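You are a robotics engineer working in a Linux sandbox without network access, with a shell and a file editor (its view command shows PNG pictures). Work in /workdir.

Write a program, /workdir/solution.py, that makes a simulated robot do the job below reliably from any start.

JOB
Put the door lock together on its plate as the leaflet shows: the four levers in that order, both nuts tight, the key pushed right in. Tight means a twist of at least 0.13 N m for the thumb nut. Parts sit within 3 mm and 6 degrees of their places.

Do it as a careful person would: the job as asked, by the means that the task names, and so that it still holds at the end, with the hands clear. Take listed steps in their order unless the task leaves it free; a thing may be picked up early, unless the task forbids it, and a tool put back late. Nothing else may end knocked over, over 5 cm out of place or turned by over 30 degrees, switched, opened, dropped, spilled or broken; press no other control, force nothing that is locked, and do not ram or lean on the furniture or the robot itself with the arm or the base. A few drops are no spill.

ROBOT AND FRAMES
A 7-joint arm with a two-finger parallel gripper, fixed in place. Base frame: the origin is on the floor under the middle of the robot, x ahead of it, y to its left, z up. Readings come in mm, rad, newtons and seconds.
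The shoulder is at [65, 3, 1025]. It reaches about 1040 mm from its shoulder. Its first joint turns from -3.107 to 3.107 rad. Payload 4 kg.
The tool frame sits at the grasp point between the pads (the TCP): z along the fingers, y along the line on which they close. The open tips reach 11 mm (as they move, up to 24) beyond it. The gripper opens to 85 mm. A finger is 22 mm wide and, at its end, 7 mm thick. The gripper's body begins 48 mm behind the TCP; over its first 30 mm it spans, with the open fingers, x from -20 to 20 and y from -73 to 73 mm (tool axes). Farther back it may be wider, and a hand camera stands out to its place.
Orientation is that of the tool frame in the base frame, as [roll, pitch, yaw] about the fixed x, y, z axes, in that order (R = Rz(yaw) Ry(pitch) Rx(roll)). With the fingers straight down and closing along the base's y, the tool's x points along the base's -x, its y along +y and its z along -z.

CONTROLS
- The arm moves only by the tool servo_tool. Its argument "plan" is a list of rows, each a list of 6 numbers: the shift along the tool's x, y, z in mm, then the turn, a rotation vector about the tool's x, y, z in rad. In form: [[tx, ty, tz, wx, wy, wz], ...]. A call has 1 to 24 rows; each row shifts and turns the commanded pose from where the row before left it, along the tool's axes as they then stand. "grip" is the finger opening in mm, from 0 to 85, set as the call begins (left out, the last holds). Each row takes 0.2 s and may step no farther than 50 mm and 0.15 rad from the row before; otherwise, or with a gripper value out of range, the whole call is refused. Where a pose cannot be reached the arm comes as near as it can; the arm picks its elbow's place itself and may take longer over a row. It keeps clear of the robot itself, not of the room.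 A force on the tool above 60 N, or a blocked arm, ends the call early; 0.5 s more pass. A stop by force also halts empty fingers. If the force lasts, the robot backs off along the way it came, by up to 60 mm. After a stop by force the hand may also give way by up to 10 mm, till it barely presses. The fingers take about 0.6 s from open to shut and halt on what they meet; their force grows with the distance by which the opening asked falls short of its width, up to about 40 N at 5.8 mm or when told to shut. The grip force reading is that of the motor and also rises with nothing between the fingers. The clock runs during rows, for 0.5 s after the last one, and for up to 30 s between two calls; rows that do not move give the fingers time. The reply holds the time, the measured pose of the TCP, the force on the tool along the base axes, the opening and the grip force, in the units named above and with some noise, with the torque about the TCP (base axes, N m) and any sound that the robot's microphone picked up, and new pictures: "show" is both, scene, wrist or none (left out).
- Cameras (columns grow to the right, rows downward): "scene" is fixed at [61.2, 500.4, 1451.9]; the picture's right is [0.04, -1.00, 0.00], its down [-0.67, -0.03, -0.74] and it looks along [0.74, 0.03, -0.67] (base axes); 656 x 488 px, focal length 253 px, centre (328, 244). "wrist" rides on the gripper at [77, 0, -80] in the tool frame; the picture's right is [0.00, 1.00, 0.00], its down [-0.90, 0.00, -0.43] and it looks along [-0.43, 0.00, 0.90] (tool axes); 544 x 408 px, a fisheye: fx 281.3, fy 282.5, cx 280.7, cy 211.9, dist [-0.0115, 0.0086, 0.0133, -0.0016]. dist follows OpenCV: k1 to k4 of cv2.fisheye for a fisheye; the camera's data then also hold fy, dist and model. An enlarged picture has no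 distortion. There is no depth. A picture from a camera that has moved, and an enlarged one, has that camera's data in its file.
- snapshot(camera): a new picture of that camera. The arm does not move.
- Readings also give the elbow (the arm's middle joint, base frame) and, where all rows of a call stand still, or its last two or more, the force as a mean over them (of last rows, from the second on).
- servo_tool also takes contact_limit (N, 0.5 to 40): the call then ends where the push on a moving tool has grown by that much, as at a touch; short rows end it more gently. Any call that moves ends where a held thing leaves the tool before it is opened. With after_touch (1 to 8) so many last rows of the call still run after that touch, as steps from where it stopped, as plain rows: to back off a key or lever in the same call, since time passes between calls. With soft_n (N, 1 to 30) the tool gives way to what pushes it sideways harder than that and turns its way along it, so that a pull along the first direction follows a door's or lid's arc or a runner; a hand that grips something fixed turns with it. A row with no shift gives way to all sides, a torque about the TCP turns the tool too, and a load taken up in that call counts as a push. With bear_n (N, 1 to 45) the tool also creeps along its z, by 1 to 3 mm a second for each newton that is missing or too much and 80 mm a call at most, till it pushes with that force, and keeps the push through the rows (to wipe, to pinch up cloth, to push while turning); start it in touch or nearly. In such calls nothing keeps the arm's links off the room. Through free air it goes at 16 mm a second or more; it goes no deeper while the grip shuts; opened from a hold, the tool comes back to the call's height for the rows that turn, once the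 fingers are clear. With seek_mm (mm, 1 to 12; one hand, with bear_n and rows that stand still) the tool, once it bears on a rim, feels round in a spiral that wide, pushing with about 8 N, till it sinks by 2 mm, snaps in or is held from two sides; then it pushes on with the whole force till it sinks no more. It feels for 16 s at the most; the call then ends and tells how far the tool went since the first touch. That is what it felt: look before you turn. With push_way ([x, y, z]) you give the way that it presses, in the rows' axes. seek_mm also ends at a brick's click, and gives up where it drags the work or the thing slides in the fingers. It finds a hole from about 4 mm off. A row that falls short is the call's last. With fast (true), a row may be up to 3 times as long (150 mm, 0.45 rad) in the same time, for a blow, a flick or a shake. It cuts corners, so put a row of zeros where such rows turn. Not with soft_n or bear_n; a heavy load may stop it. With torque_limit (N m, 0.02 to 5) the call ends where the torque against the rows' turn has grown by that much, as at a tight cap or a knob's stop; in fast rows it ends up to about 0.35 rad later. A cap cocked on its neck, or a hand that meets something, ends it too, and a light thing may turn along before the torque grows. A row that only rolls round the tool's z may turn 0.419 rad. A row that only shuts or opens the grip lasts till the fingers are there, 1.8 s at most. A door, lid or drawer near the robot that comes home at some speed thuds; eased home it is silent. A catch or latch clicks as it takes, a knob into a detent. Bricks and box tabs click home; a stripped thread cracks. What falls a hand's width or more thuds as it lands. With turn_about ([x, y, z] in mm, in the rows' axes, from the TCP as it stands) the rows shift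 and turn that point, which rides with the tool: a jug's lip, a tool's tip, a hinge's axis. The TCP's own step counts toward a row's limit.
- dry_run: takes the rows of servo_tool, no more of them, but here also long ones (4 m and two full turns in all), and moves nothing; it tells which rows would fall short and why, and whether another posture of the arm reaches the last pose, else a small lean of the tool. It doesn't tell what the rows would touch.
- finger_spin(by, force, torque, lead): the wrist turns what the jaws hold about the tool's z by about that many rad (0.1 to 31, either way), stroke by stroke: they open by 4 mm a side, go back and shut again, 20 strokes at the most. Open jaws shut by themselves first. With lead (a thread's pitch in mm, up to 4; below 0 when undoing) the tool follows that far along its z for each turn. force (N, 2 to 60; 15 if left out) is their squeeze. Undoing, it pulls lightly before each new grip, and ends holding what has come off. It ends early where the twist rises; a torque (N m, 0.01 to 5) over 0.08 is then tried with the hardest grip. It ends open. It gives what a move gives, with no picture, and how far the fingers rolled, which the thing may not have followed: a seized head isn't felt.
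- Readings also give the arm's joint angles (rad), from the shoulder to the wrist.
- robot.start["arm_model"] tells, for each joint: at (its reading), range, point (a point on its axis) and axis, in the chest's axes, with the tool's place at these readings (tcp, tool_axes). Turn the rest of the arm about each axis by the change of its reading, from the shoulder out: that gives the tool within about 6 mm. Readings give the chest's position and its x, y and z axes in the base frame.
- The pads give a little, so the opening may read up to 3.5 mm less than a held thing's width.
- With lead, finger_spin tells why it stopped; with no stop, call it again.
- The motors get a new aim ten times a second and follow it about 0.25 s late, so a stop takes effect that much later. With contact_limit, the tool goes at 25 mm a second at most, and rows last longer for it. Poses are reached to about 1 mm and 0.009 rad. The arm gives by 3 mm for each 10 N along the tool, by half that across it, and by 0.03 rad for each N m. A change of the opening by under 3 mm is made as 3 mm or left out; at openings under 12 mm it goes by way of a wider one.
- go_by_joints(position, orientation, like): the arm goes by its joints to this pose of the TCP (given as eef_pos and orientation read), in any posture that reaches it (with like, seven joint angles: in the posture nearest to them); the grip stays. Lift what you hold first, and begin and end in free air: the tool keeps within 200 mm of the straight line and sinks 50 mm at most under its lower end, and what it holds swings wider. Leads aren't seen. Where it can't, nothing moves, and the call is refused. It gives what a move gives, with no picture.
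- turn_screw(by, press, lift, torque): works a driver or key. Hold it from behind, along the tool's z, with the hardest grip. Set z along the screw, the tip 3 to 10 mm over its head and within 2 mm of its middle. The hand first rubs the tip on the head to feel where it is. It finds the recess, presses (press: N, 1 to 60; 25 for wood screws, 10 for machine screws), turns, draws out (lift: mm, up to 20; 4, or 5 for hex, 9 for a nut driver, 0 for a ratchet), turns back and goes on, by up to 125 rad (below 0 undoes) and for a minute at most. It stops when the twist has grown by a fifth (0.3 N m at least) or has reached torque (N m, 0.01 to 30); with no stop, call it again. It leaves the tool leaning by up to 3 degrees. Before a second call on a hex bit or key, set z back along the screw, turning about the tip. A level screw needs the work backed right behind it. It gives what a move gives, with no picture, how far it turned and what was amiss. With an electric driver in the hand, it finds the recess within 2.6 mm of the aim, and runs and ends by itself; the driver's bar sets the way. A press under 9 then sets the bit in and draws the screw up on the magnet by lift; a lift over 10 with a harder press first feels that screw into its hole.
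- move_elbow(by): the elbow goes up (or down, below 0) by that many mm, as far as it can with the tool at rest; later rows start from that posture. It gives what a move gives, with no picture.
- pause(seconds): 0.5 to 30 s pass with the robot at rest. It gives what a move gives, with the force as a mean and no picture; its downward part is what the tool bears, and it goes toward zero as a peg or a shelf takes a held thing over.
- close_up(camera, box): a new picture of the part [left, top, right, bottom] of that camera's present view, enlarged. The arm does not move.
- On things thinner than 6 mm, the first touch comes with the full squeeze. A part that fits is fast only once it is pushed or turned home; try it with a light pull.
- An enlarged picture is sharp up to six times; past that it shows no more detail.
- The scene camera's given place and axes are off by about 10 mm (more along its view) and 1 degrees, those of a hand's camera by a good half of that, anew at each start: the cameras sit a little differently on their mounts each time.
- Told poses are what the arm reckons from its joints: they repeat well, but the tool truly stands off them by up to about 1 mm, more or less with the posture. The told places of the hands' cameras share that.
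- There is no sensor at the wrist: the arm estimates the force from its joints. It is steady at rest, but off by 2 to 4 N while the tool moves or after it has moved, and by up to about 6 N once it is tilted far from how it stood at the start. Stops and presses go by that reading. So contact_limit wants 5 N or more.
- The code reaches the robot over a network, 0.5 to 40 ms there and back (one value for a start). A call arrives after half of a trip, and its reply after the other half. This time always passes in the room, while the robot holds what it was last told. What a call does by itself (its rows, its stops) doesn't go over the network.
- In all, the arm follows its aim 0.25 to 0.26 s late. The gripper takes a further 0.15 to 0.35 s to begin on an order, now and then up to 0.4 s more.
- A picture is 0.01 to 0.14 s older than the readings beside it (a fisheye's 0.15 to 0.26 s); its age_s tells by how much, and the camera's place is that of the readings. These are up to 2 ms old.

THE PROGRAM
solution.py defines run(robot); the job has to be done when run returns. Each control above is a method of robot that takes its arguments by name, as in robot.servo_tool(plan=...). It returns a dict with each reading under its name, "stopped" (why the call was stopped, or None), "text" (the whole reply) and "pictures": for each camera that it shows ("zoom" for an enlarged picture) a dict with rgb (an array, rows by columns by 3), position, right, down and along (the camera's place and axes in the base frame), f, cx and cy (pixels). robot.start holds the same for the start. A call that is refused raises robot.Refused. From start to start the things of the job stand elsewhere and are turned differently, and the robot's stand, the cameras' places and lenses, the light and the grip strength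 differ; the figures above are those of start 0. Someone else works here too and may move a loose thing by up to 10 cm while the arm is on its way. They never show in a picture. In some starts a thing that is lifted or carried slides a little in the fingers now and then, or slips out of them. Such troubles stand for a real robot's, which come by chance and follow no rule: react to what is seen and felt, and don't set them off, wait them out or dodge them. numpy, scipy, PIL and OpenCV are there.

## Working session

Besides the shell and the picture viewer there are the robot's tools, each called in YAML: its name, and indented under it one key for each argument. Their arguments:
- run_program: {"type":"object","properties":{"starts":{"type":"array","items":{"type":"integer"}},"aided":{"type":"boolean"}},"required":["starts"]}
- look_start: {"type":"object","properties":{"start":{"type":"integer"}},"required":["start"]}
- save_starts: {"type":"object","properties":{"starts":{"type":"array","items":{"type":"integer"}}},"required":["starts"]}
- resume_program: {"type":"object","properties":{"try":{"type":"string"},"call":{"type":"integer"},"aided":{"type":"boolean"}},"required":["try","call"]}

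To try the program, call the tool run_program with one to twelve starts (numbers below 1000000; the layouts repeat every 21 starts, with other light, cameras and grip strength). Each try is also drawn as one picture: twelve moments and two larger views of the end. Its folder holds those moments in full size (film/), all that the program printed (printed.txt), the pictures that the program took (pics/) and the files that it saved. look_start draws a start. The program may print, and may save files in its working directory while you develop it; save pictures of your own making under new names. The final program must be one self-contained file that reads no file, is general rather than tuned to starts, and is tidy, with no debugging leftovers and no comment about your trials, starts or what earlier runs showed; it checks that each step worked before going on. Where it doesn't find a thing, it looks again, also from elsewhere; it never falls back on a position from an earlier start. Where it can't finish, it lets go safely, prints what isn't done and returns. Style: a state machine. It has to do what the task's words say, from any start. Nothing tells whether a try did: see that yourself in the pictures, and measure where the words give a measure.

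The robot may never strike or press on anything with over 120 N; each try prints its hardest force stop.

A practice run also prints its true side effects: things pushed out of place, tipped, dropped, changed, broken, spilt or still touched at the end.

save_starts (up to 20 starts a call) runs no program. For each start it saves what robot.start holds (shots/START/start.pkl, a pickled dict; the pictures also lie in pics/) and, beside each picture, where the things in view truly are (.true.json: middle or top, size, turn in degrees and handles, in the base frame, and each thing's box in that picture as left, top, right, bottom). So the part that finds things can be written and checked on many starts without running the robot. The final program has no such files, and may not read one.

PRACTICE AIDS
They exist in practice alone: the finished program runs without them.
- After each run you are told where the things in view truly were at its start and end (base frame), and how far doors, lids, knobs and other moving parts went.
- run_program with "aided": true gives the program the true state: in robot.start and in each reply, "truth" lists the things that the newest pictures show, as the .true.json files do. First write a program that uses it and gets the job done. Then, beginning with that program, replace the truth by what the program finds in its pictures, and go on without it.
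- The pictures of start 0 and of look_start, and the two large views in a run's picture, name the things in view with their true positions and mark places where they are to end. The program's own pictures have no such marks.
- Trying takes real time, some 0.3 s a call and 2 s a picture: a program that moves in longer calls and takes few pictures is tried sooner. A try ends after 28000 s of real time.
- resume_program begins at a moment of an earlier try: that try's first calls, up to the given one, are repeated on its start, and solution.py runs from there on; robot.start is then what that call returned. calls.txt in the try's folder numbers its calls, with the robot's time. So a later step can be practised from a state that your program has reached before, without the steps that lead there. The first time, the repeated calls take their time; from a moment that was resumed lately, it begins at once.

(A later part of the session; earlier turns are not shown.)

run_program:
  starts: [2,5,6,15]
  aided: true

```text
start 2: the program ran to its end; ended at 42 s after 29 calls; force stops 0; side effects: none; picture: runs/010_start2/film.png
truly, at the start (base frame, mm): lock bolt middle [315.0, 501.0, 757.0], turned 4.0 degrees; brass lever middle [306.0, 661.0, 749.0], turned -44.0 degrees; blued lever middle [210.0, 575.0, 747.0], turned -53.0 degrees; copper lever middle [363.0, 737.0, 749.0], turned -51.0 degrees; black lever middle [256.0, 634.0, 749.0], turned -49.0 degrees; spacer sleeve middle [639.0, 379.0, 751.0], turned 168.0 degrees; lock cover middle [578.0, 471.0, 752.0], turned 8.0 degrees; door key middle [557.0, 309.0, 775.0], turned -45.0 degrees; thumb nut middle [476.0, 388.0, 748.0], turned -4.0 degrees; thumb nut middle [370.0, 355.0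, 748.0], turned -132.0 degrees; knurled nut middle [7.0, 693.0, 749.0], turned 135.0 degrees; knurled nut middle [46.0, 732.0, 749.0], turned 135.0 degrees
truly, at the end (base frame, mm): lock bolt middle [315.0, 501.0, 757.0], turned 4.0 degrees; brass lever middle [306.0, 661.0, 749.0], turned -44.0 degrees; blued lever middle [210.0, 575.0, 747.0], turned -53.0 degrees; copper lever middle [363.0, 737.0, 749.0], turned -51.0 degrees; black lever middle [256.0, 634.0, 749.0], turned -49.0 degrees; spacer sleeve middle [451.0, 640.0, 751.0], turned 18.0 degrees; lock cover middle [578.0, 471.0, 752.0], turned 8.0 degrees; door key middle [557.0, 309.0, 775.0], turned -45.0 degrees; thumb nut middle [476.0, 388.0, 748.0], turned -4.0 degrees; thumb nut middle [370.0, 355.0, 748.0], turned -132.0 degrees; brass cap middle [88.0, 774.0, 746.0], turned 135.0 degrees; knurled nut middle [46.0, 732.0, 749.0], turned 135.0 degrees; name plate middle [139.0, 837.0, 750.0], turned -45.0 degrees; knurled nut middle [7.0, 693.0, 749.0], turned 135.0 degrees; brass cap middle [46.0, 817.0, 746.0], turned 135.0 degrees; leaflet middle [567.0, 694.0, 995.0], turned -45.0 degrees
candidate 0.5166347622871399 [435. 565. 763.] -42.00000000000002
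view 90 9.999999999999975
view 180 0.0
view 180 14.999999999999996
view 130 21.999999999999996
view 0 14.999999999999996
view 0 0.0
survey 300 0.0
survey 140 0.0
survey -20 0.0
survey -180 6.9999999999999725
[1.461, 0.876, 0.354, 0.86, -0.229, 1.323, -1.936]

start 5: the program crashed; ended at 0 s after 1 calls; force stops 0; side effects: none; picture: runs/010_start5/film.png
truly, at the start (base frame, mm): lock bolt middle [562.0, -307.0, 746.0], turned -54.0 degrees; brass lever middle [548.0, -377.0, 749.0], turned -135.0 degrees; blued lever middle [401.0, -306.0, 746.0], turned -139.0 degrees; copper lever middle [592.0, -428.0, 749.0], turned -141.0 degrees; black lever middle [480.0, -335.0, 749.0], turned -132.0 degrees; spacer sleeve middle [288.0, -472.0, 751.0], turned -35.0 degrees; spacer sleeve middle [538.0, -527.0, 751.0], turned -158.0 degrees; lock cover middle [291.0, -674.0, 752.0], turned 120.0 degrees; door key middle [168.0, -628.0, 775.0], turned -135.0 degrees; thumb nut middle [237.0, -460.0, 748.0], turned 53.0 degrees; thumb nut middle [269.0, -509.0, 748.0], turned -169.0 degrees; leaflet middle [553.0, -638.0, 995.0], turned -135.0 degrees
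truly, at the end (base frame, mm): lock bolt middle [562.0, -307.0, 746.0], turned -54.0 degrees; brass lever middle [548.0, -377.0, 749.0], turned -135.0 degrees; blued lever middle [401.0, -306.0, 746.0], turned -139.0 degrees; copper lever middle [592.0, -428.0, 749.0], turned -141.0 degrees; black lever middle [480.0, -335.0, 749.0], turned -132.0 degrees; spacer sleeve middle [288.0, -472.0, 751.0], turned -35.0 degrees; spacer sleeve middle [538.0, -527.0, 751.0], turned -158.0 degrees; lock cover middle [291.0, -674.0, 752.0], turned 120.0 degrees; door key middle [168.0, -628.0, 775.0], turned -135.0 degrees; thumb nut middle [237.0, -460.0, 748.0], turned 53.0 degrees; thumb nut middle [269.0, -509.0, 748.0], turned -169.0 degrees; leaflet middle [553.0, -638.0, 995.0], turned -135.0 degrees
Traceback (most recent call last):
  File "solution.py", line 682, in run
    job.find_plate()
    ~~~~~~~~~~~~~~^^
  File "solution.py", line 642, in find_plate
    arm.jump(self.lookout(first))
    ~~~~~~~~^^^^^^^^^^^^^^^^^^^^^
  File "solution.py", line 548, in jump
    self.note(self.robot.go_by_joints(position=goal[:3, 3].tolist(), orientation=angles.tolist(),
              ~~~~~~~~~~~~~~~~~~~~~~~^^^^^^^^^^^^^^^^^^^^^^^^^^^^^^^^^^^^^^^^^^^^^^^^^^^^^^^^^^^^
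Refused: it found no way there; nothing moved

start 6: the program ran to its end; ended at 39 s after 26 calls; force stops 0; side effects: none; picture: runs/010_start6/film.png
truly, at the start (base frame, mm): lock bolt middle [275.0, 429.0, 753.0], turned -29.0 degrees; brass lever middle [224.0, 628.0, 749.0], turned -44.0 degrees; blued lever middle [133.0, 481.0, 743.0], turned -76.0 degrees; copper lever middle [295.0, 688.0, 747.0], turned -45.0 degrees; black lever middle [197.0, 579.0, 749.0], turned -42.0 degrees; spacer sleeve middle [374.0, 381.0, 751.0], turned 136.0 degrees; spacer sleeve middle [324.0, 597.0, 751.0], turned 66.0 degrees; lock cover middle [506.0, 442.0, 752.0], turned -61.0 degrees; door key middle [486.0, 239.0, 775.0], turned -45.0 degrees; thumb nut middle [365.0, 338.0, 748.0], turned 9.0 degrees; thumb nut middle [390.0, 281.0, 748.0], turned 46.0 degrees; knurled nut middle [-64.0, 622.0, 749.0], turned 135.0 degrees; knurled nut middle [-25.0, 661.0, 749.0], turned 135.0 degrees; knurled nut middle [-106.0, 665.0, 749.0], turned 135.0 degrees; brass cap middle [18.0, 704.0, 746.0], turned 135.0 degrees; knurled nut middle [-67.0, 704.0, 749.0], turned 135.0 degrees
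truly, at the end (base frame, mm): lock bolt middle [275.0, 429.0, 753.0], turned -29.0 degrees; brass lever middle [224.0, 628.0, 749.0], turned -44.0 degrees; blued lever middle [133.0, 481.0, 743.0], turned -76.0 degrees; copper lever middle [295.0, 688.0, 747.0], turned -45.0 degrees; black lever middle [197.0, 579.0, 749.0], turned -42.0 degrees; spacer sleeve middle [374.0, 381.0, 751.0], turned 136.0 degrees; spacer sleeve middle [324.0, 597.0, 751.0], turned 66.0 degrees; lock cover middle [506.0, 442.0, 752.0], turned -61.0 degrees; door key middle [486.0, 239.0, 775.0], turned -45.0 degrees; thumb nut middle [365.0, 338.0, 748.0], turned 9.0 degrees; thumb nut middle [390.0, 281.0, 748.0], turned 46.0 degrees; brass cap middle [18.0, 704.0, 746.0], turned 135.0 degrees; name plate middle [69.0, 766.0, 750.0], turned -45.0 degrees; knurled nut middle [-25.0, 661.0, 749.0], turned 135.0 degrees; leaflet middle [503.0, 616.0, 995.0], turned -45.0 degrees; brass cap middle [-25.0, 746.0, 746.0], turned 135.0 degrees
candidate 0.5611239075660706 [362.5 492.5 763. ] -42.00000000000002
view 90 9.999999999999975
view 180 0.0
view 180 14.999999999999996
view 130 21.999999999999996
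view 0 14.999999999999996
view 0 0.0
survey 300 0.0
survey 140 0.0
survey -20 0.0
survey -180 0.0
[1.475, 0.78, 0.243, 1.026, -0.173, 1.353, -1.995]

start 15: the program ran to its end; ended at 41 s after 25 calls; force stops 0; side effects: none; picture: runs/010_start15/film.png
truly, at the start (base frame, mm): lock bolt middle [676.0, 152.0, 746.0], turned 17.0 degrees; brass lever middle [704.0, 221.0, 749.0], turned -90.0 degrees; blued lever middle [573.0, 180.0, 748.0], turned -88.0 degrees; copper lever middle [773.0, 176.0, 747.0], turned -78.0 degrees; black lever middle [653.0, 239.0, 749.0], turned -93.0 degrees; spacer sleeve middle [786.0, -201.0, 751.0], turned 74.0 degrees; spacer sleeve middle [801.0, 2.0, 751.0], turned 103.0 degrees; lock cover middle [548.0, -6.0, 753.0], turned 166.0 degrees; door key middle [613.0, -225.0, 775.0], turned -90.0 degrees; thumb nut middle [655.0, -118.0, 748.0], turned -158.0 degrees; thumb nut middle [518.0, -159.0, 748.0], turned 97.0 degrees; knurled nut middle [495.0, 435.0, 749.0], turned 90.0 degrees; knurled nut middle [550.0, 435.0, 749.0], turned 90.0 degrees; brass cap middle [610.0, 435.0, 746.0], turned 90.0 degrees; knurled nut middle [495.0, 495.0, 749.0], turned 90.0 degrees
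truly, at the end (base frame, mm): lock bolt middle [676.0, 152.0, 746.0], turned 17.0 degrees; brass lever middle [704.0, 221.0, 749.0], turned -90.0 degrees; blued lever middle [573.0, 180.0, 748.0], turned -88.0 degrees; copper lever middle [773.0, 176.0, 747.0], turned -78.0 degrees; black lever middle [653.0, 239.0, 749.0], turned -93.0 degrees; spacer sleeve middle [786.0, -201.0, 751.0], turned 74.0 degrees; spacer sleeve middle [801.0, 2.0, 751.0], turned 103.0 degrees; lock cover middle [548.0, -6.0, 753.0], turned 166.0 degrees; door key middle [613.0, -225.0, 775.0], turned -90.0 degrees; thumb nut middle [655.0, -118.0, 748.0], turned -158.0 degrees; thumb nut middle [518.0, -159.0, 748.0], turned 97.0 degrees; brass cap middle [610.0, 435.0, 746.0], turned 90.0 degrees; name plate middle [690.0, 443.0, 750.0], turned -90.0 degrees; knurled nut middle [550.0, 435.0, 749.0], turned 90.0 degrees; leaflet middle [892.0, 40.0, 995.0], turned -90.0 degrees; brass cap middle [610.0, 495.0, 746.0], turned 90.0 degrees
candidate 0.5231131315231323 [697.5  50.  763. ] -90.00000000000001
view 90 9.999999999999975
view 180 0.0
view 180 14.999999999999996
view 130 21.999999999999996
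view 0 14.999999999999996
view 0 0.0
survey 300 0.0
survey 140 0.0
survey -20 0.0
survey -180 0.0
[0.497, 0.894, 0.276, 0.796, -0.211, 1.475, -1.871]
```

```bash
cd /workdir && ls -la . src dev runs | head -100 && cat src/a_geometry.py src/b_models.py
```

```text
.:
total 68
drwxr-xr-x  8 agent agent  4096 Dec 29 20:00 .
drwxr-xr-x 22 root  root   4096 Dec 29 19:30 ..
drwxr-xr-x  2 agent agent  4096 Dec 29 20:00 dev
drwxr-xr-x  2 agent agent  4096 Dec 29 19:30 pics
drwxr-xr-x 14 agent agent  4096 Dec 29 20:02 runs
drwxr-xr-x 22 agent agent  4096 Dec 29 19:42 shots
-rw-r--r--  1 agent agent 33581 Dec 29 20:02 solution.py
drwxr-xr-x  2 agent agent  4096 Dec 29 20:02 src
drwxr-xr-x  3 agent agent  4096 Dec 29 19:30 start0

dev:
total 19060
drwxr-xr-x 2 agent agent    4096 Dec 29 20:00 .
drwxr-xr-x 8 agent agent    4096 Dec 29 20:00 ..
-rw-r--r-- 1 agent agent     402 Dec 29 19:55 c2.py
-rw-r--r-- 1 agent agent     732 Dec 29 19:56 c3.py
-rw-r--r-- 1 agent agent     570 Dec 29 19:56 c4.py
-rw-r--r-- 1 agent agent    1051 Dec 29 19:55 cal.py
-rw-r--r-- 1 agent agent     280 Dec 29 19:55 cal0.npy
-rw-r--r-- 1 agent agent     472 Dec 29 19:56 cal1.npy
-rw-r--r-- 1 agent agent    2066 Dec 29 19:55 cal2.py
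-rw-r--r-- 1 agent agent    1391 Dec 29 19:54 hand.py
-rw-r--r-- 1 agent agent 3309562 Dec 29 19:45 leaflet.png
-rw-r--r-- 1 agent agent    1138 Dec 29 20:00 lib.py
-rw-r--r-- 1 agent agent    4851 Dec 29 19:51 lib0.py
-rw-r--r-- 1 agent agent 4481683 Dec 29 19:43 m0.png
-rw-r--r-- 1 agent agent 4687589 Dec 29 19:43 m1.png
-rw-r--r-- 1 agent agent 1038262 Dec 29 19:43 m2.png
-rw-r--r-- 1 agent agent     822 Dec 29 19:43 mont.py
-rw-r--r-- 1 agent agent    2830 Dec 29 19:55 pfit.py
-rw-r--r-- 1 agent agent     885 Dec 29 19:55 rect.py
-rw-r--r-- 1 agent agent 2084634 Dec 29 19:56 t1.png
-rw-r--r-- 1 agent agent 3830646 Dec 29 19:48 t2.png
-rw-r--r-- 1 agent agent     607 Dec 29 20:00 t_ik.py
-rw-r--r-- 1 agent agent     407 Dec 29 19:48 tile.py

runs:
total 56
drwxr-xr-x 14 agent agent 4096 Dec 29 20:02 .
drwxr-xr-x  8 agent agent 4096 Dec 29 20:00 ..
drwxr-xr-x  3 agent agent 4096 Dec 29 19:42 002_start1
drwxr-xr-x  4 agent agent 4096 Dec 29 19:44 003_start0
drwxr-xr-x  4 agent agent 4096 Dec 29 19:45 004_start0
drwxr-xr-x  4 agent agent 4096 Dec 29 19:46 005_start0
drwxr-xr-x  4 agent agent 4096 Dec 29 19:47 006_start0
drwxr-xr-x  4 agent agent 4096 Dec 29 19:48 007_start0
drwxr-xr-x  4 agent agent 4096 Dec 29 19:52 008_start0
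drwxr-xr-x  4 agent agent 4096 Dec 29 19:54 009_start1
drwxr-xr-x  4 agent agent 4096 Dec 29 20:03 010_start15
drwxr-xr-x  4 agent agent 4096 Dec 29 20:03 010_start2
drwxr-xr-x  4 agent agent 4096 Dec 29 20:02 010_start5
drwxr-xr-x  4 agent agent 4096 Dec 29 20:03 010_start6

src:
total 52
drwxr-xr-x 2 agent agent 4096 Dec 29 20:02 .
drwxr-xr-x 8 agent agent 4096 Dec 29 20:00 ..
-rw-r--r-- 1 agent agent 5448 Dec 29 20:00 a_geometry.py
-rw-r--r-- 1 agent agent 6863 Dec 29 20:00 b_models.py
-rw-r--r-- 1 agent agent 9856 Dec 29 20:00 c_vision.py
-rw-r--r-- 1 agent agent 6070 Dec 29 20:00 e_arm.py
-rw-r--r-- 1 agent agent 5344 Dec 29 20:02 g_job.py
"""Assembles the lever door lock on its plate, as its leaflet shows.

The hand camera does the measuring.  The program finds the plate, calibrates the camera's mount on it and
then runs a state machine over the leaflet's steps: find the part, pick it up, measure it in the fingers,
line it up, put it in, check it.  Lengths are in mm and poses are 4 x 4 matrices in the base frame.
The lock's frame has its origin on top of the steel plate, x toward the bolt's head and y toward the pins.
"""
import itertools

import cv2
import numpy as np
from scipy.spatial.transform import Rotation

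UP = np.array([0.0, 0.0, 1.0])


# ------------------------------------------------------------------------------------------ geometry

def shift(x=0.0, y=0.0, z=0.0):
    pose = np.eye(4)
    pose[:3, 3] = x, y, z
    return pose


def turn(axis, degrees):
    pose = np.eye(4)
    c, s = np.cos(np.radians(degrees)), np.sin(np.radians(degrees))
    i, j = {'x': (1, 2), 'y': (2, 0), 'z': (0, 1)}[axis]
    pose[i, i], pose[i, j], pose[j, i], pose[j, j] = c, -s, s, c
    return pose


def twist(steps):
    """Poses from rows of a shift and a rotation vector."""
    steps = np.asarray(steps, float)
    poses = np.zeros(steps.shape[:-1] + (4, 4))
    poses[..., :3, :3] = Rotation.from_rotvec(steps[..., 3:]).as_matrix()
    poses[..., :3, 3] = steps[..., :3]
    poses[..., 3, 3] = 1
    return poses


def untwist(pose):
    return np.r_[pose[:3, 3], Rotation.from_matrix(pose[:3, :3]).as_rotvec()]


def inverse(pose):
    out = np.eye(4)
    out[:3, :3] = pose[:3, :3].T
    out[:3, 3] = -pose[:3, :3].T @ pose[:3, 3]
    return out


def carry(pose, points):
    return points @ np.swapaxes(pose[..., :3, :3], -1, -2) + (pose[:3, 3] if pose.ndim == 2 else pose[:, None, :3, 3])


def raised(pose, height):
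    return shift(z=height) @ pose


def unit(vectors):
    return vectors / np.maximum(np.linalg.norm(vectors, axis=-1, keepdims=True), 1e-9)


def wrap(degrees):
    return (degrees + 180) % 360 - 180


def angle_between(a, b):
    return np.degrees(np.arccos(np.clip(unit(a) @ unit(b), -1, 1)))


def swing(a, b):
    """The shortest turn that takes direction a to direction b."""
    return twist(np.r_[0, 0, 0, unit(np.cross(a, b)) * np.radians(angle_between(a, b))])


def heading(pose):
    return np.degrees(np.arctan2(pose[1, 0], pose[0, 0]))


class Boxes:
    """A set of oriented boxes."""

    def __init__(self, centres=(), halves=(), axes=()):
        self.centres = np.reshape(centres, (-1, 3)).astype(float)
        self.halves = np.reshape(halves, (-1, 3)).astype(float)
        self.axes = np.reshape(axes, (-1, 3, 3)).astype(float)

    @staticmethod
    def of(*spans):
        """From rows of x from, x to, y from, y to, z from, z to."""
        spans = np.reshape(spans, (-1, 3, 2))
        return Boxes(spans.mean(2), np.abs(np.diff(spans, axis=2)) / 2, [np.eye(3)] * len(spans))

    @staticmethod
    def post(x, y, radius, bottom, top):
        """An upright cylinder, as an octagon."""
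        slab = Boxes.of((-radius, radius, -0.41 * radius, 0.41 * radius, bottom, top))
        return sum((slab.at(shift(x, y) @ turn('z', a)) for a in (0, 45, 90, 135)), Boxes())

    def __add__(self, other):
        return Boxes(np.r_[self.centres, other.centres], np.r_[self.halves, other.halves], np.r_[self.axes, other.axes])

    def at(self, pose):
        return Boxes(carry(pose, self.centres), self.halves, pose[:3, :3] @ self.axes)

    def part(self, which):
        return Boxes(self.centres[which], self.halves[which], self.axes[which])

    def grown(self, by):
        return Boxes(self.centres, np.maximum(self.halves + by, 0.01), self.axes)

    def corners(self):
        signs = np.array(list(itertools.product((-1, 1), repeat=3)))
        return (self.centres[:, None] + (signs * self.halves[:, None]) @ self.axes.swapaxes(1, 2)).reshape(-1, 3)

    def gap(self, other, enough=25.0):
        """A lower bound of the distance to the other boxes; below zero where they overlap."""
        if not len(self.centres) or not len(other.centres):
            return enough
        offset = np.einsum('ijk,jkl->ijl', self.centres[:, None] - other.centres, other.axes)
        rough = np.linalg.norm(np.maximum(np.abs(offset) - other.halves, 0), axis=2)
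        i, j = np.nonzero(rough - np.linalg.norm(self.halves, axis=1)[:, None] < enough)
        if not len(i):
            return enough
        mine, theirs = self.axes[i].swapaxes(1, 2), other.axes[j].swapaxes(1, 2)
        ways = unit(np.concatenate([mine, theirs, np.cross(mine[:, :, None], theirs[:, None]).reshape(-1, 9, 3)], 1))
        gaps = (np.abs(ways @ (self.centres[i] - other.centres[j])[..., None])
                - np.abs(ways @ self.axes[i]) @ self.halves[i][..., None]
                - np.abs(ways @ other.axes[j]) @ other.halves[j][..., None])[..., 0]
        gaps[np.linalg.norm(ways, axis=2) < 0.5] = -np.inf
        return min(enough, gaps.max(1).min())

    def hide(self, eye, points):
        """Which points lie behind a box, seen from the eye."""
        start = np.einsum('jk,jkl->jl', eye - self.centres, self.axes)
        way = np.einsum('ik,jkl->ijl', points - eye, self.axes)
        way[np.abs(way) < 1e-9] = 1e-9
        a, b = (-self.halves - start) / way, (self.halves - start) / way
        enter, leave = np.minimum(a, b).max(2), np.maximum(a, b).min(2)
        return ((enter < leave) & (enter < 1) & (leave > 0)).any(1)


# -------------------------------------------------------------------------------- shapes of the things

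def arc(x, y, radius, start=0, stop=360):
    angles = np.radians(np.linspace(start, stop, max(3, int(abs(stop - start) / 15)) + 1))
    return np.c_[x + radius * np.cos(angles), y + radius * np.sin(angles)]


def circle(x, y, radius):
    return arc(x, y, radius)[:-1]


def slot(left, right, radius):
    return np.r_[arc(right, 0, radius, -90, 90), arc(left, 0, radius, 90, 270)]


def rounded(left, right, half, radius):
    x, y = (right - radius, left + radius), half - radius
    return np.r_[arc(x[0], y, radius, 0, 90), arc(x[1], y, radius, 90, 180),
                 arc(x[1], -y, radius, 180, 270), arc(x[0], -y, radius, 270, 360)]


def along(outline, spacing):
    """Evenly spaced points of a closed outline, and its direction at each."""
    outline = np.asarray(outline, float)
    sides = np.roll(outline, -1, 0) - outline
    ends = np.r_[0, np.cumsum(np.linalg.norm(sides, axis=1))]
    count = max(12, int(ends[-1] / spacing))
    places = (np.arange(count) + 0.5) * ends[-1] / count
    i = np.searchsorted(ends, places) - 1
    return outline[i] + unit(sides[i]) * (places - ends[i])[:, None], unit(sides[i])


class Shape:
    """The edges of a thing, for finding its pose in pictures, and boxes that stand for its body."""

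    def __init__(self, boxes):
        self.boxes = boxes
        self.points, self.tangents, self.faces, self.sides, self.others = (np.zeros((0, 3)) for _ in range(5))
        self.rods = []

    def rim(self, outline, z, other_z, hole=False, spacing=1.5, pose=np.eye(4), keep=None):
        """The edge at height z of a wall that follows a counter-clockwise outline and ends at other_z."""
        flat, way = along(outline, spacing)
        if keep:
            flat, way = flat[keep(*flat.T)], way[keep(*flat.T)]
        count, rotation = len(flat), pose[:3, :3].T
        side = np.c_[way[:, 1], -way[:, 0], np.zeros(count)] * (-1 if hole else 1)
        self.points = np.r_[self.points, carry(pose, np.c_[flat, np.full(count, z)])]
        self.others = np.r_[self.others, carry(pose, np.c_[flat, np.full(count, other_z)])]
        self.tangents = np.r_[self.tangents, np.c_[way, np.zeros(count)] @ rotation]
        self.faces = np.r_[self.faces, np.tile(UP * np.sign(z - other_z), (count, 1)) @ rotation]
        self.sides = np.r_[self.sides, side @ rotation]
        return self

    def wall(self, outline, bottom, top, **options):
        return self.rim(outline, top, bottom, **options).rim(outline, bottom, top, **options)

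    def rod(self, x, y, radius, bottom, top, spacing=1.5):
        """An upright cylinder, whose outline depends on where it is seen from."""
        self.rods.append((np.array([x, y]), radius, np.arange(bottom + spacing / 2, top, spacing)))
        return self

    def edges(self, eye):
        """Points, directions and outward normals of the edges that show from the eye, and which are outlines."""
        view = unit(eye - self.points)
        face, side = (view * self.faces).sum(1), (view * self.sides).sum(1)
        outline = (face > 0) != (side > 0)
        crease = (face > 0.1) & (side * np.linalg.norm(self.others - self.points, axis=1) > 0.9)
        shown = outline | crease
        outward = np.where((face > 0)[:, None], self.sides, self.faces)
        out = [(self.points[shown], self.tangents[shown], outward[shown], outline[shown])]
        for centre, radius, heights in self.rods:
            toward = eye[:2] - centre
            if np.linalg.norm(toward) < max(2 * radius, 0.2 * abs(eye[2] - heights.mean())):
                continue
            middle, spread = np.arctan2(toward[1], toward[0]), np.arccos(radius / np.linalg.norm(toward))
            for angle in (middle - spread, middle + spread):
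                normals = np.tile([np.cos(angle), np.sin(angle), 0], (len(heights), 1))
                points = np.c_[centre + radius * normals[:, :2], heights]
                out.append((points, np.tile(UP, (len(heights), 1)), normals, np.ones(len(heights), bool)))
        return [np.concatenate(column) for column in zip(*out)]


BENCH = -23.0
PINS = ((-34.0, 12.5, 3.0, 1.8), (14.0, 12.5, 2.5, 1.25))
STUDS = ((-44.0, -14.0), (44.0, -14.0))
BUSH = (0.0, -12.0)
PIN_TOP, STUD_TOP = 20.7, 34.3


def plate_shape():
    boxes = Boxes.of((-88, 88, -50.5, 50.5, BENCH, -2.5), (-70, 58, -34, 34, -2.5, 0)) + Boxes.post(*BUSH, 6.2, 0, 5.3)
    shape = Shape(boxes).wall([(-69.9, -33.7), (57.8, -33.7), (57.8, 33.7), (-69.9, 33.7)], -2.5, 0, spacing=2.5)
    shape.rim(circle(*BUSH, 6.15), 5.3, 0).rim(circle(*BUSH, 3.8), 5.3, 0, hole=True)
    for x, y, radius, tip, top in [pin + (PIN_TOP,) for pin in PINS] + [stud + (3, 1.95, STUD_TOP) for stud in STUDS]:
        shape.rim(circle(x, y, tip), top, top - 30).rod(x, y, radius, 2, top - 3, 3)
        shape.boxes += Boxes.of((x - radius, x + radius, y - radius, y + radius, 0, top))
    for x, y in itertools.product((-80, 80), (-42, 42)):
        shape.rim(circle(x, y, 3), -1.9, -2.5)
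    return shape


def furniture():
    """What stands round the plate, in the lock's frame: bench, sill, leaflets, racks, key block and dresser."""
    rails = [(x - 4, x + 4, -125, 95, BENCH, BENCH + 8) for x in (-205, -155)]
    rails += [(x - 4, x + 4, -150, -110, BENCH, BENCH + 8) for x in (-34, 38)]
    floors = [(-209, -151, -125, 95, BENCH, BENCH + 2), (-38, 42, -150, -110, BENCH, BENCH + 2)]
    fixed = [(-900, 1200, -228, 140, BENCH - 40, BENCH), (-280, 1200, 134, 400, BENCH, 87), (-280, 1200, 118, 400, 68, 87)]
    others = [(243, 287, -110, -66, BENCH, BENCH + 30), (327, 700, -77, 77, BENCH, BENCH + 90)]
    leaflets = Boxes.of((-220, 900, 0, 60, 0, 330)).at(shift(0, 122, 87) @ turn('x', -24))
    return Boxes.of(*rails, *floors, *fixed, *others) + leaflets


def finger_reach(opening):
    """How far the fingertips stand beyond the TCP."""
    return np.sqrt(57.1 ** 2 - (opening / 2 - 6.2) ** 2) - 33.1


def fingers(opening, least=None):
    """The fingers at this opening, or all the room that they sweep down to the least opening."""
    least = opening if least is None else least
    inner, outer, tip, root = least / 2, opening / 2, finger_reach(least), finger_reach(opening)
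    one = Boxes.of((-11, 11, inner, outer + 7, root - 38, tip), (-8, 8, outer + 7, outer + 13, root - 42, tip - 7),
                   (-19.5, 19.5, inner, outer + 31, root - 58, tip - 39),
                   (-20, 20, 6 + inner / 2, 54 + outer / 2, -62, root - 58), (-20, 20, 0, 66 + outer / 4, -97, -62))
    return one + one.at(turn('z', 180))


WRIST = (Boxes.of((-19, 19, -25, 25, -65, -51), (-57, -30, -18, 18, -125, -87), (38, 101, -13, 13, -128, -86),
                  (38, 82, -50, 50, -177, -142), (-48, 48, -60, 60, -360, -255)) + Boxes.post(0, 0, 39, -260, -103))
PLATE = plate_shape()
```

```bash
cd /workdir && cat src/c_vision.py src/e_arm.py
```

```text
# -------------------------------------------------------------------------------------------- seeing

class Picture:
    """A picture of the hand camera, with the tool's pose and the fingers' opening at that moment."""

    def __init__(self, data, tool, opening, mount):
        self.data, self.tool, self.opening, self.mount = data, tool, opening, mount
        self.rgb = np.ascontiguousarray(data['rgb'])
        self.size = np.array(self.rgb.shape[1::-1])
        self.image = cv2.GaussianBlur(np.sqrt(self.rgb.astype(np.float32) * 255), (0, 0), 0.8)
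        self.hand = (fingers(opening).grown(0.8) + WRIST.part(slice(0, 1))).at(tool)

    @property
    def camera(self):
        return self.tool @ self.mount

    def project(self, points, camera=None):
        """Pixels of points in the base frame."""
        camera = self.camera if camera is None else camera
        local = (points - camera[:3, 3]) @ camera[:3, :3]
        data = self.data
        if data.get('model') == 'fisheye':
            radius = np.maximum(np.hypot(local[..., 0], local[..., 1]), 1e-9)
            angle = np.minimum(np.arctan2(radius, local[..., 2]), 1.6)
            scale = angle * np.polyval(np.r_[np.array(data['dist'])[::-1], 1], angle ** 2) / radius
        else:
            scale = 1 / np.maximum(local[..., 2], 1.0)
        return local[..., :2] * scale[..., None] * (data['f'], data.get('fy', data['f'])) + (data['cx'], data['cy'])

    def inside(self, pixels, border=3):
        within = ((pixels > border) & (pixels < self.size - 1 - border)).all(-1)
        if self.data.get('model') == 'fisheye':
            within &= np.linalg.norm(pixels - (self.data['cx'], self.data['cy']), axis=-1) < 1.05 * self.data['f']
        return within

    def shows(self, points, blockers=Boxes()):
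        return self.inside(self.project(points)) & ~(self.hand + blockers).hide(self.camera[:3, 3], points)

    def pixels_per_mm(self, point):
        return self.data['f'] / np.linalg.norm(point - self.camera[:3, 3])

    def edges_of(self, shape, pose, blockers):
        """The shape's edges that should show here, in the shape's own frame."""
        eye = carry(inverse(pose), self.camera[:3, 3])
        points, tangents, outward, outline = shape.edges(eye)
        shown = self.shows(carry(pose, points), blockers) & ~shape.boxes.grown(-0.7).hide(eye, points + 0.5 * outward)
        return points[shown], tangents[shown], outward[shown], outline[shown]

    def normals(self, points, tangents):
        pixels = self.project(points)
        way = unit(self.project(points + 0.1 * tangents) - pixels)
        return pixels, np.stack([-way[..., 1], way[..., 0]], -1)

    def nearest_edges(self, pixels, normals, span):
        """How far along each normal the clearest edge lies, and whether there is one."""
        steps = np.arange(-span - 1, span + 1.01, 0.5)
        profile = sample(self.image, pixels[:, None] + steps[:, None] * normals[:, None])
        slope = np.linalg.norm(profile[:, 2:] - profile[:, :-2], axis=2)
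        peaks = (slope[:, 1:-1] >= slope[:, :-2]) & (slope[:, 1:-1] >= slope[:, 2:])
        best = (peaks * np.sqrt(slope[:, 1:-1]) * (1 - 0.6 * (steps[2:-2] / (span + 1)) ** 2)).argmax(1)
        rows = np.arange(len(pixels))
        before, peak, after = (slope[rows, best + k] for k in range(3))
        offset = steps[best + 2] + 0.25 * np.clip((before - after) / np.minimum(before - 2 * peak + after, -1e-6), -2, 2)
        return offset, peaks[rows, best] & (peak > 3.0)


def sample(image, pixels):
    pixels = pixels.astype(np.float32)
    return cv2.remap(image, pixels[..., 0], pixels[..., 1], cv2.INTER_LINEAR, borderMode=cv2.BORDER_REPLICATE)


def fit_edges(shape, pictures, poses_at, prior, spans, blockers=Boxes()):
    """Moves a shape until its edges lie on those of the pictures.

    poses_at(x) gives the shape's pose and the camera's mount for the unknowns x, which are expected within
    prior of zero.  Returns x, the share of the edges that were found in place, and how many were looked for.
    """
    x, share, count = np.zeros(len(prior)), 0.0, 0
    for span in spans:
        pose, mount = poses_at(x)
        matches = []
        for picture in pictures:
            picture.mount = mount
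            points, tangents, _, outline = picture.edges_of(shape, pose, blockers)
            if len(points):
                scale = picture.pixels_per_mm(pose[:3, 3])
                pixels, normals = picture.normals(carry(pose, points), tangents @ pose[:3, :3].T)
                offset, found = picture.nearest_edges(pixels, normals, max(1.5, span * scale))
                weight = found * np.where(outline, 1.0, 0.5)
                matches.append((picture, points, pixels + offset[:, None] * normals, normals / scale, weight, outline))
        if not matches:
            return x, 0.0, 0

        def misses(x):
            pose, mount = poses_at(x)
            return np.concatenate([((picture.project(carry(pose, points), picture.tool @ mount) - targets) * normals).sum(1)
                                   for picture, points, targets, normals, _, _ in matches])

        weight = np.concatenate([match[4] for match in matches])
        miss = misses(x)
        slopes = np.stack([(misses(x + step) - miss) / 1e-3 for step in np.diag(prior * 1e-3)], 1)
        step = np.zeros(len(x))
        for _ in range(6):
            trust = weight / (1 + ((miss + slopes @ step) / max(0.12, span / 4)) ** 2) / 0.4 ** 2
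            step = -np.linalg.solve(slopes.T @ (slopes * trust[:, None]) + np.eye(len(x)), slopes.T @ (miss * trust) + x / prior)
        x = x + step * prior
        outline = np.concatenate([match[5] for match in matches])
        close = (np.abs(miss + slopes @ step) < max(0.3, span / 2)) & (weight > 0)
        share, count = (close & outline).sum() / max(1, outline.sum()), int(outline.sum())
    return x, share, count


def fit_pose(shape, pictures, pose, prior, spans=(2.5, 1.5, 1.0, 0.6, 0.5), blockers=Boxes()):
    """The shape's pose near the given one; prior holds the expected errors in mm and degrees, in its own frame."""
    mount = pictures[0].mount
    prior = np.r_[prior[:3], np.radians(prior[3:])]
    x, share, count = fit_edges(shape, pictures, lambda x: (pose @ twist(x), mount), prior, spans, blockers)
    return pose @ twist(x), share if count >= 20 else 0.0


class TopView:
    """A picture laid flat on a level plane: frame is the plane's pose, area its x and y ranges."""

    def __init__(self, picture, frame, area, scale, blockers=Boxes()):
        self.frame, self.area, self.scale, self.eye = frame, area, scale, picture.camera[:3, 3]
        x, y = np.meshgrid(np.arange(area[0], area[1], 1 / scale), np.arange(area[2], area[3], 1 / scale))
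        points = carry(frame, np.stack([x, y, 0 * x], -1))
        self.rgb = sample(picture.rgb, picture.project(points)).astype(np.float32)
        sparse = points[::4, ::4]
        shown = picture.shows(sparse.reshape(-1, 3), blockers + picture.hand.grown(1.5)).reshape(sparse.shape[:2])
        self.valid = np.repeat(np.repeat(shown, 4, 0), 4, 1)[:x.shape[0], :x.shape[1]].astype(np.float32)

    def stamp(self, outlines, degrees, size, grow=0.0):
        """A mask of the first outline less the others, turned about its origin."""
        masks = []
        for outline in outlines:
            points = np.asarray(outline) @ turn('z', degrees)[:2, :2].T * self.scale + size
            masks.append(cv2.fillPoly(np.zeros((2 * size + 1,) * 2, np.uint8), [np.round(points * 16).astype(np.int32)], 1, shift=4))
        mask = masks[0] * (sum(masks[1:]) == 0)
        disc = cv2.getStructuringElement(cv2.MORPH_ELLIPSE, (2 * int(round(abs(grow) * self.scale)) + 1,) * 2)
        return (cv2.dilate if grow > 0 else cv2.erode)(mask.astype(np.uint8), disc).astype(np.float32)

    def mean_under(self, values, mask):
        """The mean of the values under the mask at each place, and the share of the mask that is in view."""
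        seen = cv2.filter2D(self.valid, -1, mask, borderType=cv2.BORDER_CONSTANT)
        total = cv2.filter2D(values * self.valid, -1, mask, borderType=cv2.BORDER_CONSTANT)
        return total / np.maximum(seen, 1), seen / mask.sum()

    def peaks(self, scores, angles, least, apart, most):
        """The best places of a score map, as (score, pose)."""
        found, scores = [], scores.copy()
        while len(found) < most and scores.max() > least:
            row, column = np.unravel_index(scores.argmax(), scores.shape)
            place = shift(self.area[0] + column / self.scale, self.area[2] + row / self.scale)
            found.append((float(scores[row, column]), self.frame @ place @ turn('z', angles[row, column])))
            cv2.circle(scores, (int(column), int(row)), int(apart * self.scale), -1, -1)
        return found


def plate_candidates(picture, height):
    """Places where a grey rectangle of the plate's size lies within a wooden frame, the likeliest first."""
    view = TopView(picture, shift(z=height), (-500, 950, -950, 950), 0.4)
    grey = np.clip(np.log((view.rgb[..., 2] + 4) / (view.rgb[..., 0] + 4)), -1, 0.4)
    steel, board = [rounded(-64, 64, 34, 1)], [rounded(-82, 82, 50, 1), rounded(-67, 67, 37, 1)]
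    scores, angles = np.full(grey.shape, -1, np.float32), np.zeros(grey.shape)
    for degrees in range(0, 180, 6):
        score, seen = 0, 1
        for sign, mask in ((1, view.stamp(steel, degrees, 42, -3)), (-1, view.stamp(board, degrees, 42))):
            mean, share = view.mean_under(grey, mask)
            score = score + sign * mean - np.sqrt(np.maximum(view.mean_under(grey ** 2, mask)[0] - mean ** 2, 0))
            seen = np.minimum(seen, share)
        better = (score > scores) & (seen > 0.6)
        scores[better], angles[better] = score[better], degrees
    return view.peaks(scores, angles, 0.15, 80, 3)


# ------------------------------------------------------------------------------------------- the arm

DOWN = turn('x', 180)
STILL = [0.0] * 6


class Trouble(Exception):
    """A step did not go as planned."""


class Arm:
    """Moves the tool, takes pictures, and knows which poses the arm reaches with its elbow up."""

    def __init__(self, robot):
        self.robot = robot
        self.note(robot.start)
        data = robot.start['pictures']['wrist']
        camera = shift(*data['position'])
        camera[:3, :3] = Rotation.from_matrix(np.c_[data['right'], data['down'], data['along']]).as_matrix()
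        self.told_mount = self.mount = inverse(self.pose) @ camera
        self.lens = data
        model = robot.start['arm_model']
        points = np.array(model['point']) + robot.start['chest position']
        self.shoulder = np.r_[points[0, :2], points[1, 2]]
        self.upper, self.fore = np.linalg.norm(points[3] - points[1]), np.linalg.norm(points[5] - points[3])
        self.hand = np.linalg.norm(np.array(model['tcp']) + robot.start['chest position'] - points[5])
        self.limits = np.array(model['range'])

    def note(self, reply):
        self.reply = reply
        self.pose = shift(*reply['eef_pos'])
        self.pose[:3, :3] = Rotation.from_euler('xyz', reply['orientation']).as_matrix()
        self.opening = float(np.clip(reply['grip_width'], 0, 85))
        return reply

    def joints_for(self, pose):
        """Joint angles with the elbow up, or None where the pose is out of comfortable reach."""
        wrist = pose[:3, 3] - self.hand * pose[:3, 2] - self.shoulder
        distance = np.linalg.norm(wrist)
        bend = (distance ** 2 - self.upper ** 2 - self.fore ** 2) / (2 * self.upper * self.fore)
        if not np.cos(self.limits[3, 1] - 0.1) < bend < np.cos(0.36):
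            return None
        elbow, base = np.arccos(bend), np.arctan2(wrist[1], wrist[0])
        lean = np.arccos(wrist[2] / distance) - np.arctan2(self.fore * np.sin(elbow), self.upper + self.fore * bend)
        rest = (turn('y', -np.degrees(lean + elbow)) @ turn('z', -np.degrees(base)) @ pose @ turn('z', 180))[:3, :3]
        joints = np.array([base, lean, 0, elbow, -np.arctan2(rest[1, 2], rest[0, 2]), np.arccos(np.clip(rest[2, 2], -1, 1)),
                           -np.arctan2(rest[2, 1], -rest[2, 0])])
        within = (joints > self.limits[:, 0] + 0.06).all() and (joints < self.limits[:, 1] - 0.06).all()
        return joints if within and abs(joints[4]) < 1.5 and joints[5] > 0.25 else None

    def bearing(self, point):
        return np.degrees(np.arctan2(*(point - self.shoulder)[1::-1]))

    def line(self, start, goal, step=20.0):
        """Poses on the straight way; the tool turns the way round that its last joint allows."""
        leans, yaws = [], []
        for pose in (start, goal):
            lean = swing(-UP, pose[:3, 2])
            side = self.bearing(pose[:3, 3] - self.hand * pose[:3, 2])
            leans.append(untwist(lean))
            yaws.append(side + wrap(heading(inverse(lean) @ pose) - side))
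        count = int(np.ceil(max(np.linalg.norm(goal[:3, 3] - start[:3, 3]) / step, 1,
                                (np.linalg.norm(leans[1] - leans[0]) + np.radians(abs(yaws[1] - yaws[0]))) / 0.13)))
        return [shift(*(start[:3, 3] * (1 - t) + goal[:3, 3] * t)) @ twist(leans[0] * (1 - t) + leans[1] * t)
                @ turn('z', yaws[0] * (1 - t) + yaws[1] * t) @ DOWN for t in np.arange(1, count + 1) / count]

    def follow(self, poses, **options):
        """Runs through the poses and comes to rest; says whether something stopped the arm."""
        rows = [untwist(inverse(a) @ b).tolist() for a, b in zip([self.pose] + poses, poses)]
        rows += [] if 'contact_limit' in options else [STILL]
        for first in range(0, len(rows), 24):
            if self.note(self.robot.servo_tool(plan=rows[first:first + 24], **options))['stopped']:
                return True
        return False

    def move(self, goal, step=20.0, **options):
        return self.follow(self.line(self.pose, goal, step), **options)

    def settle(self, goal, tolerance=0.3):
        """Takes out what is left between the tool and its goal."""
        for _ in range(4):
            error = untwist(inverse(self.pose) @ goal)
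            if np.linalg.norm(error[:3]) < tolerance and np.linalg.norm(error[3:]) < 0.005:
                return
            if self.move(goal):
                raise Trouble('the arm was stopped')

    def grip(self, opening):
        self.note(self.robot.servo_tool(plan=[STILL] * 4, grip=float(opening)))

    def jump(self, goal):
        """Goes by the joints into the elbow-up posture at this pose."""
        angles = Rotation.from_matrix(goal[:3, :3]).as_euler('xyz')
        self.note(self.robot.go_by_joints(position=goal[:3, 3].tolist(), orientation=angles.tolist(),
                                          like=self.joints_for(goal).tolist()))

    def raise_elbow(self):
        if abs(self.reply['joint angles'][2]) > 0.3:
            self.note(self.robot.move_elbow(by=120))

    def picture(self, data):
        camera = shift(*data['position'])
        camera[:3, :3] = Rotation.from_matrix(np.c_[data['right'], data['down'], data['along']]).as_matrix()
        return Picture(data, camera @ inverse(self.told_mount), self.opening, self.mount)

    def snapshot(self):
        return self.picture(self.robot.snapshot(camera='wrist')['pictures']['wrist'])

    def close_up(self, points):
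        """An enlarged picture of the room that these points span."""
        lens = Picture(self.lens, self.pose, self.opening, self.mount)
        pixels = np.clip(lens.project(points), 0, lens.size)
        half = min(max(np.ptp(pixels, axis=0).max() / 2 + 4, lens.size[0] / 12), 165)
        middle = (pixels.min(0) + pixels.max(0)) / 2
        box = np.r_[np.clip(middle - half, 0, lens.size - 40), np.clip(middle + half, 40, lens.size)]
        return self.picture(self.robot.close_up(camera='wrist', box=[int(side) for side in box])['pictures']['zoom'])
```

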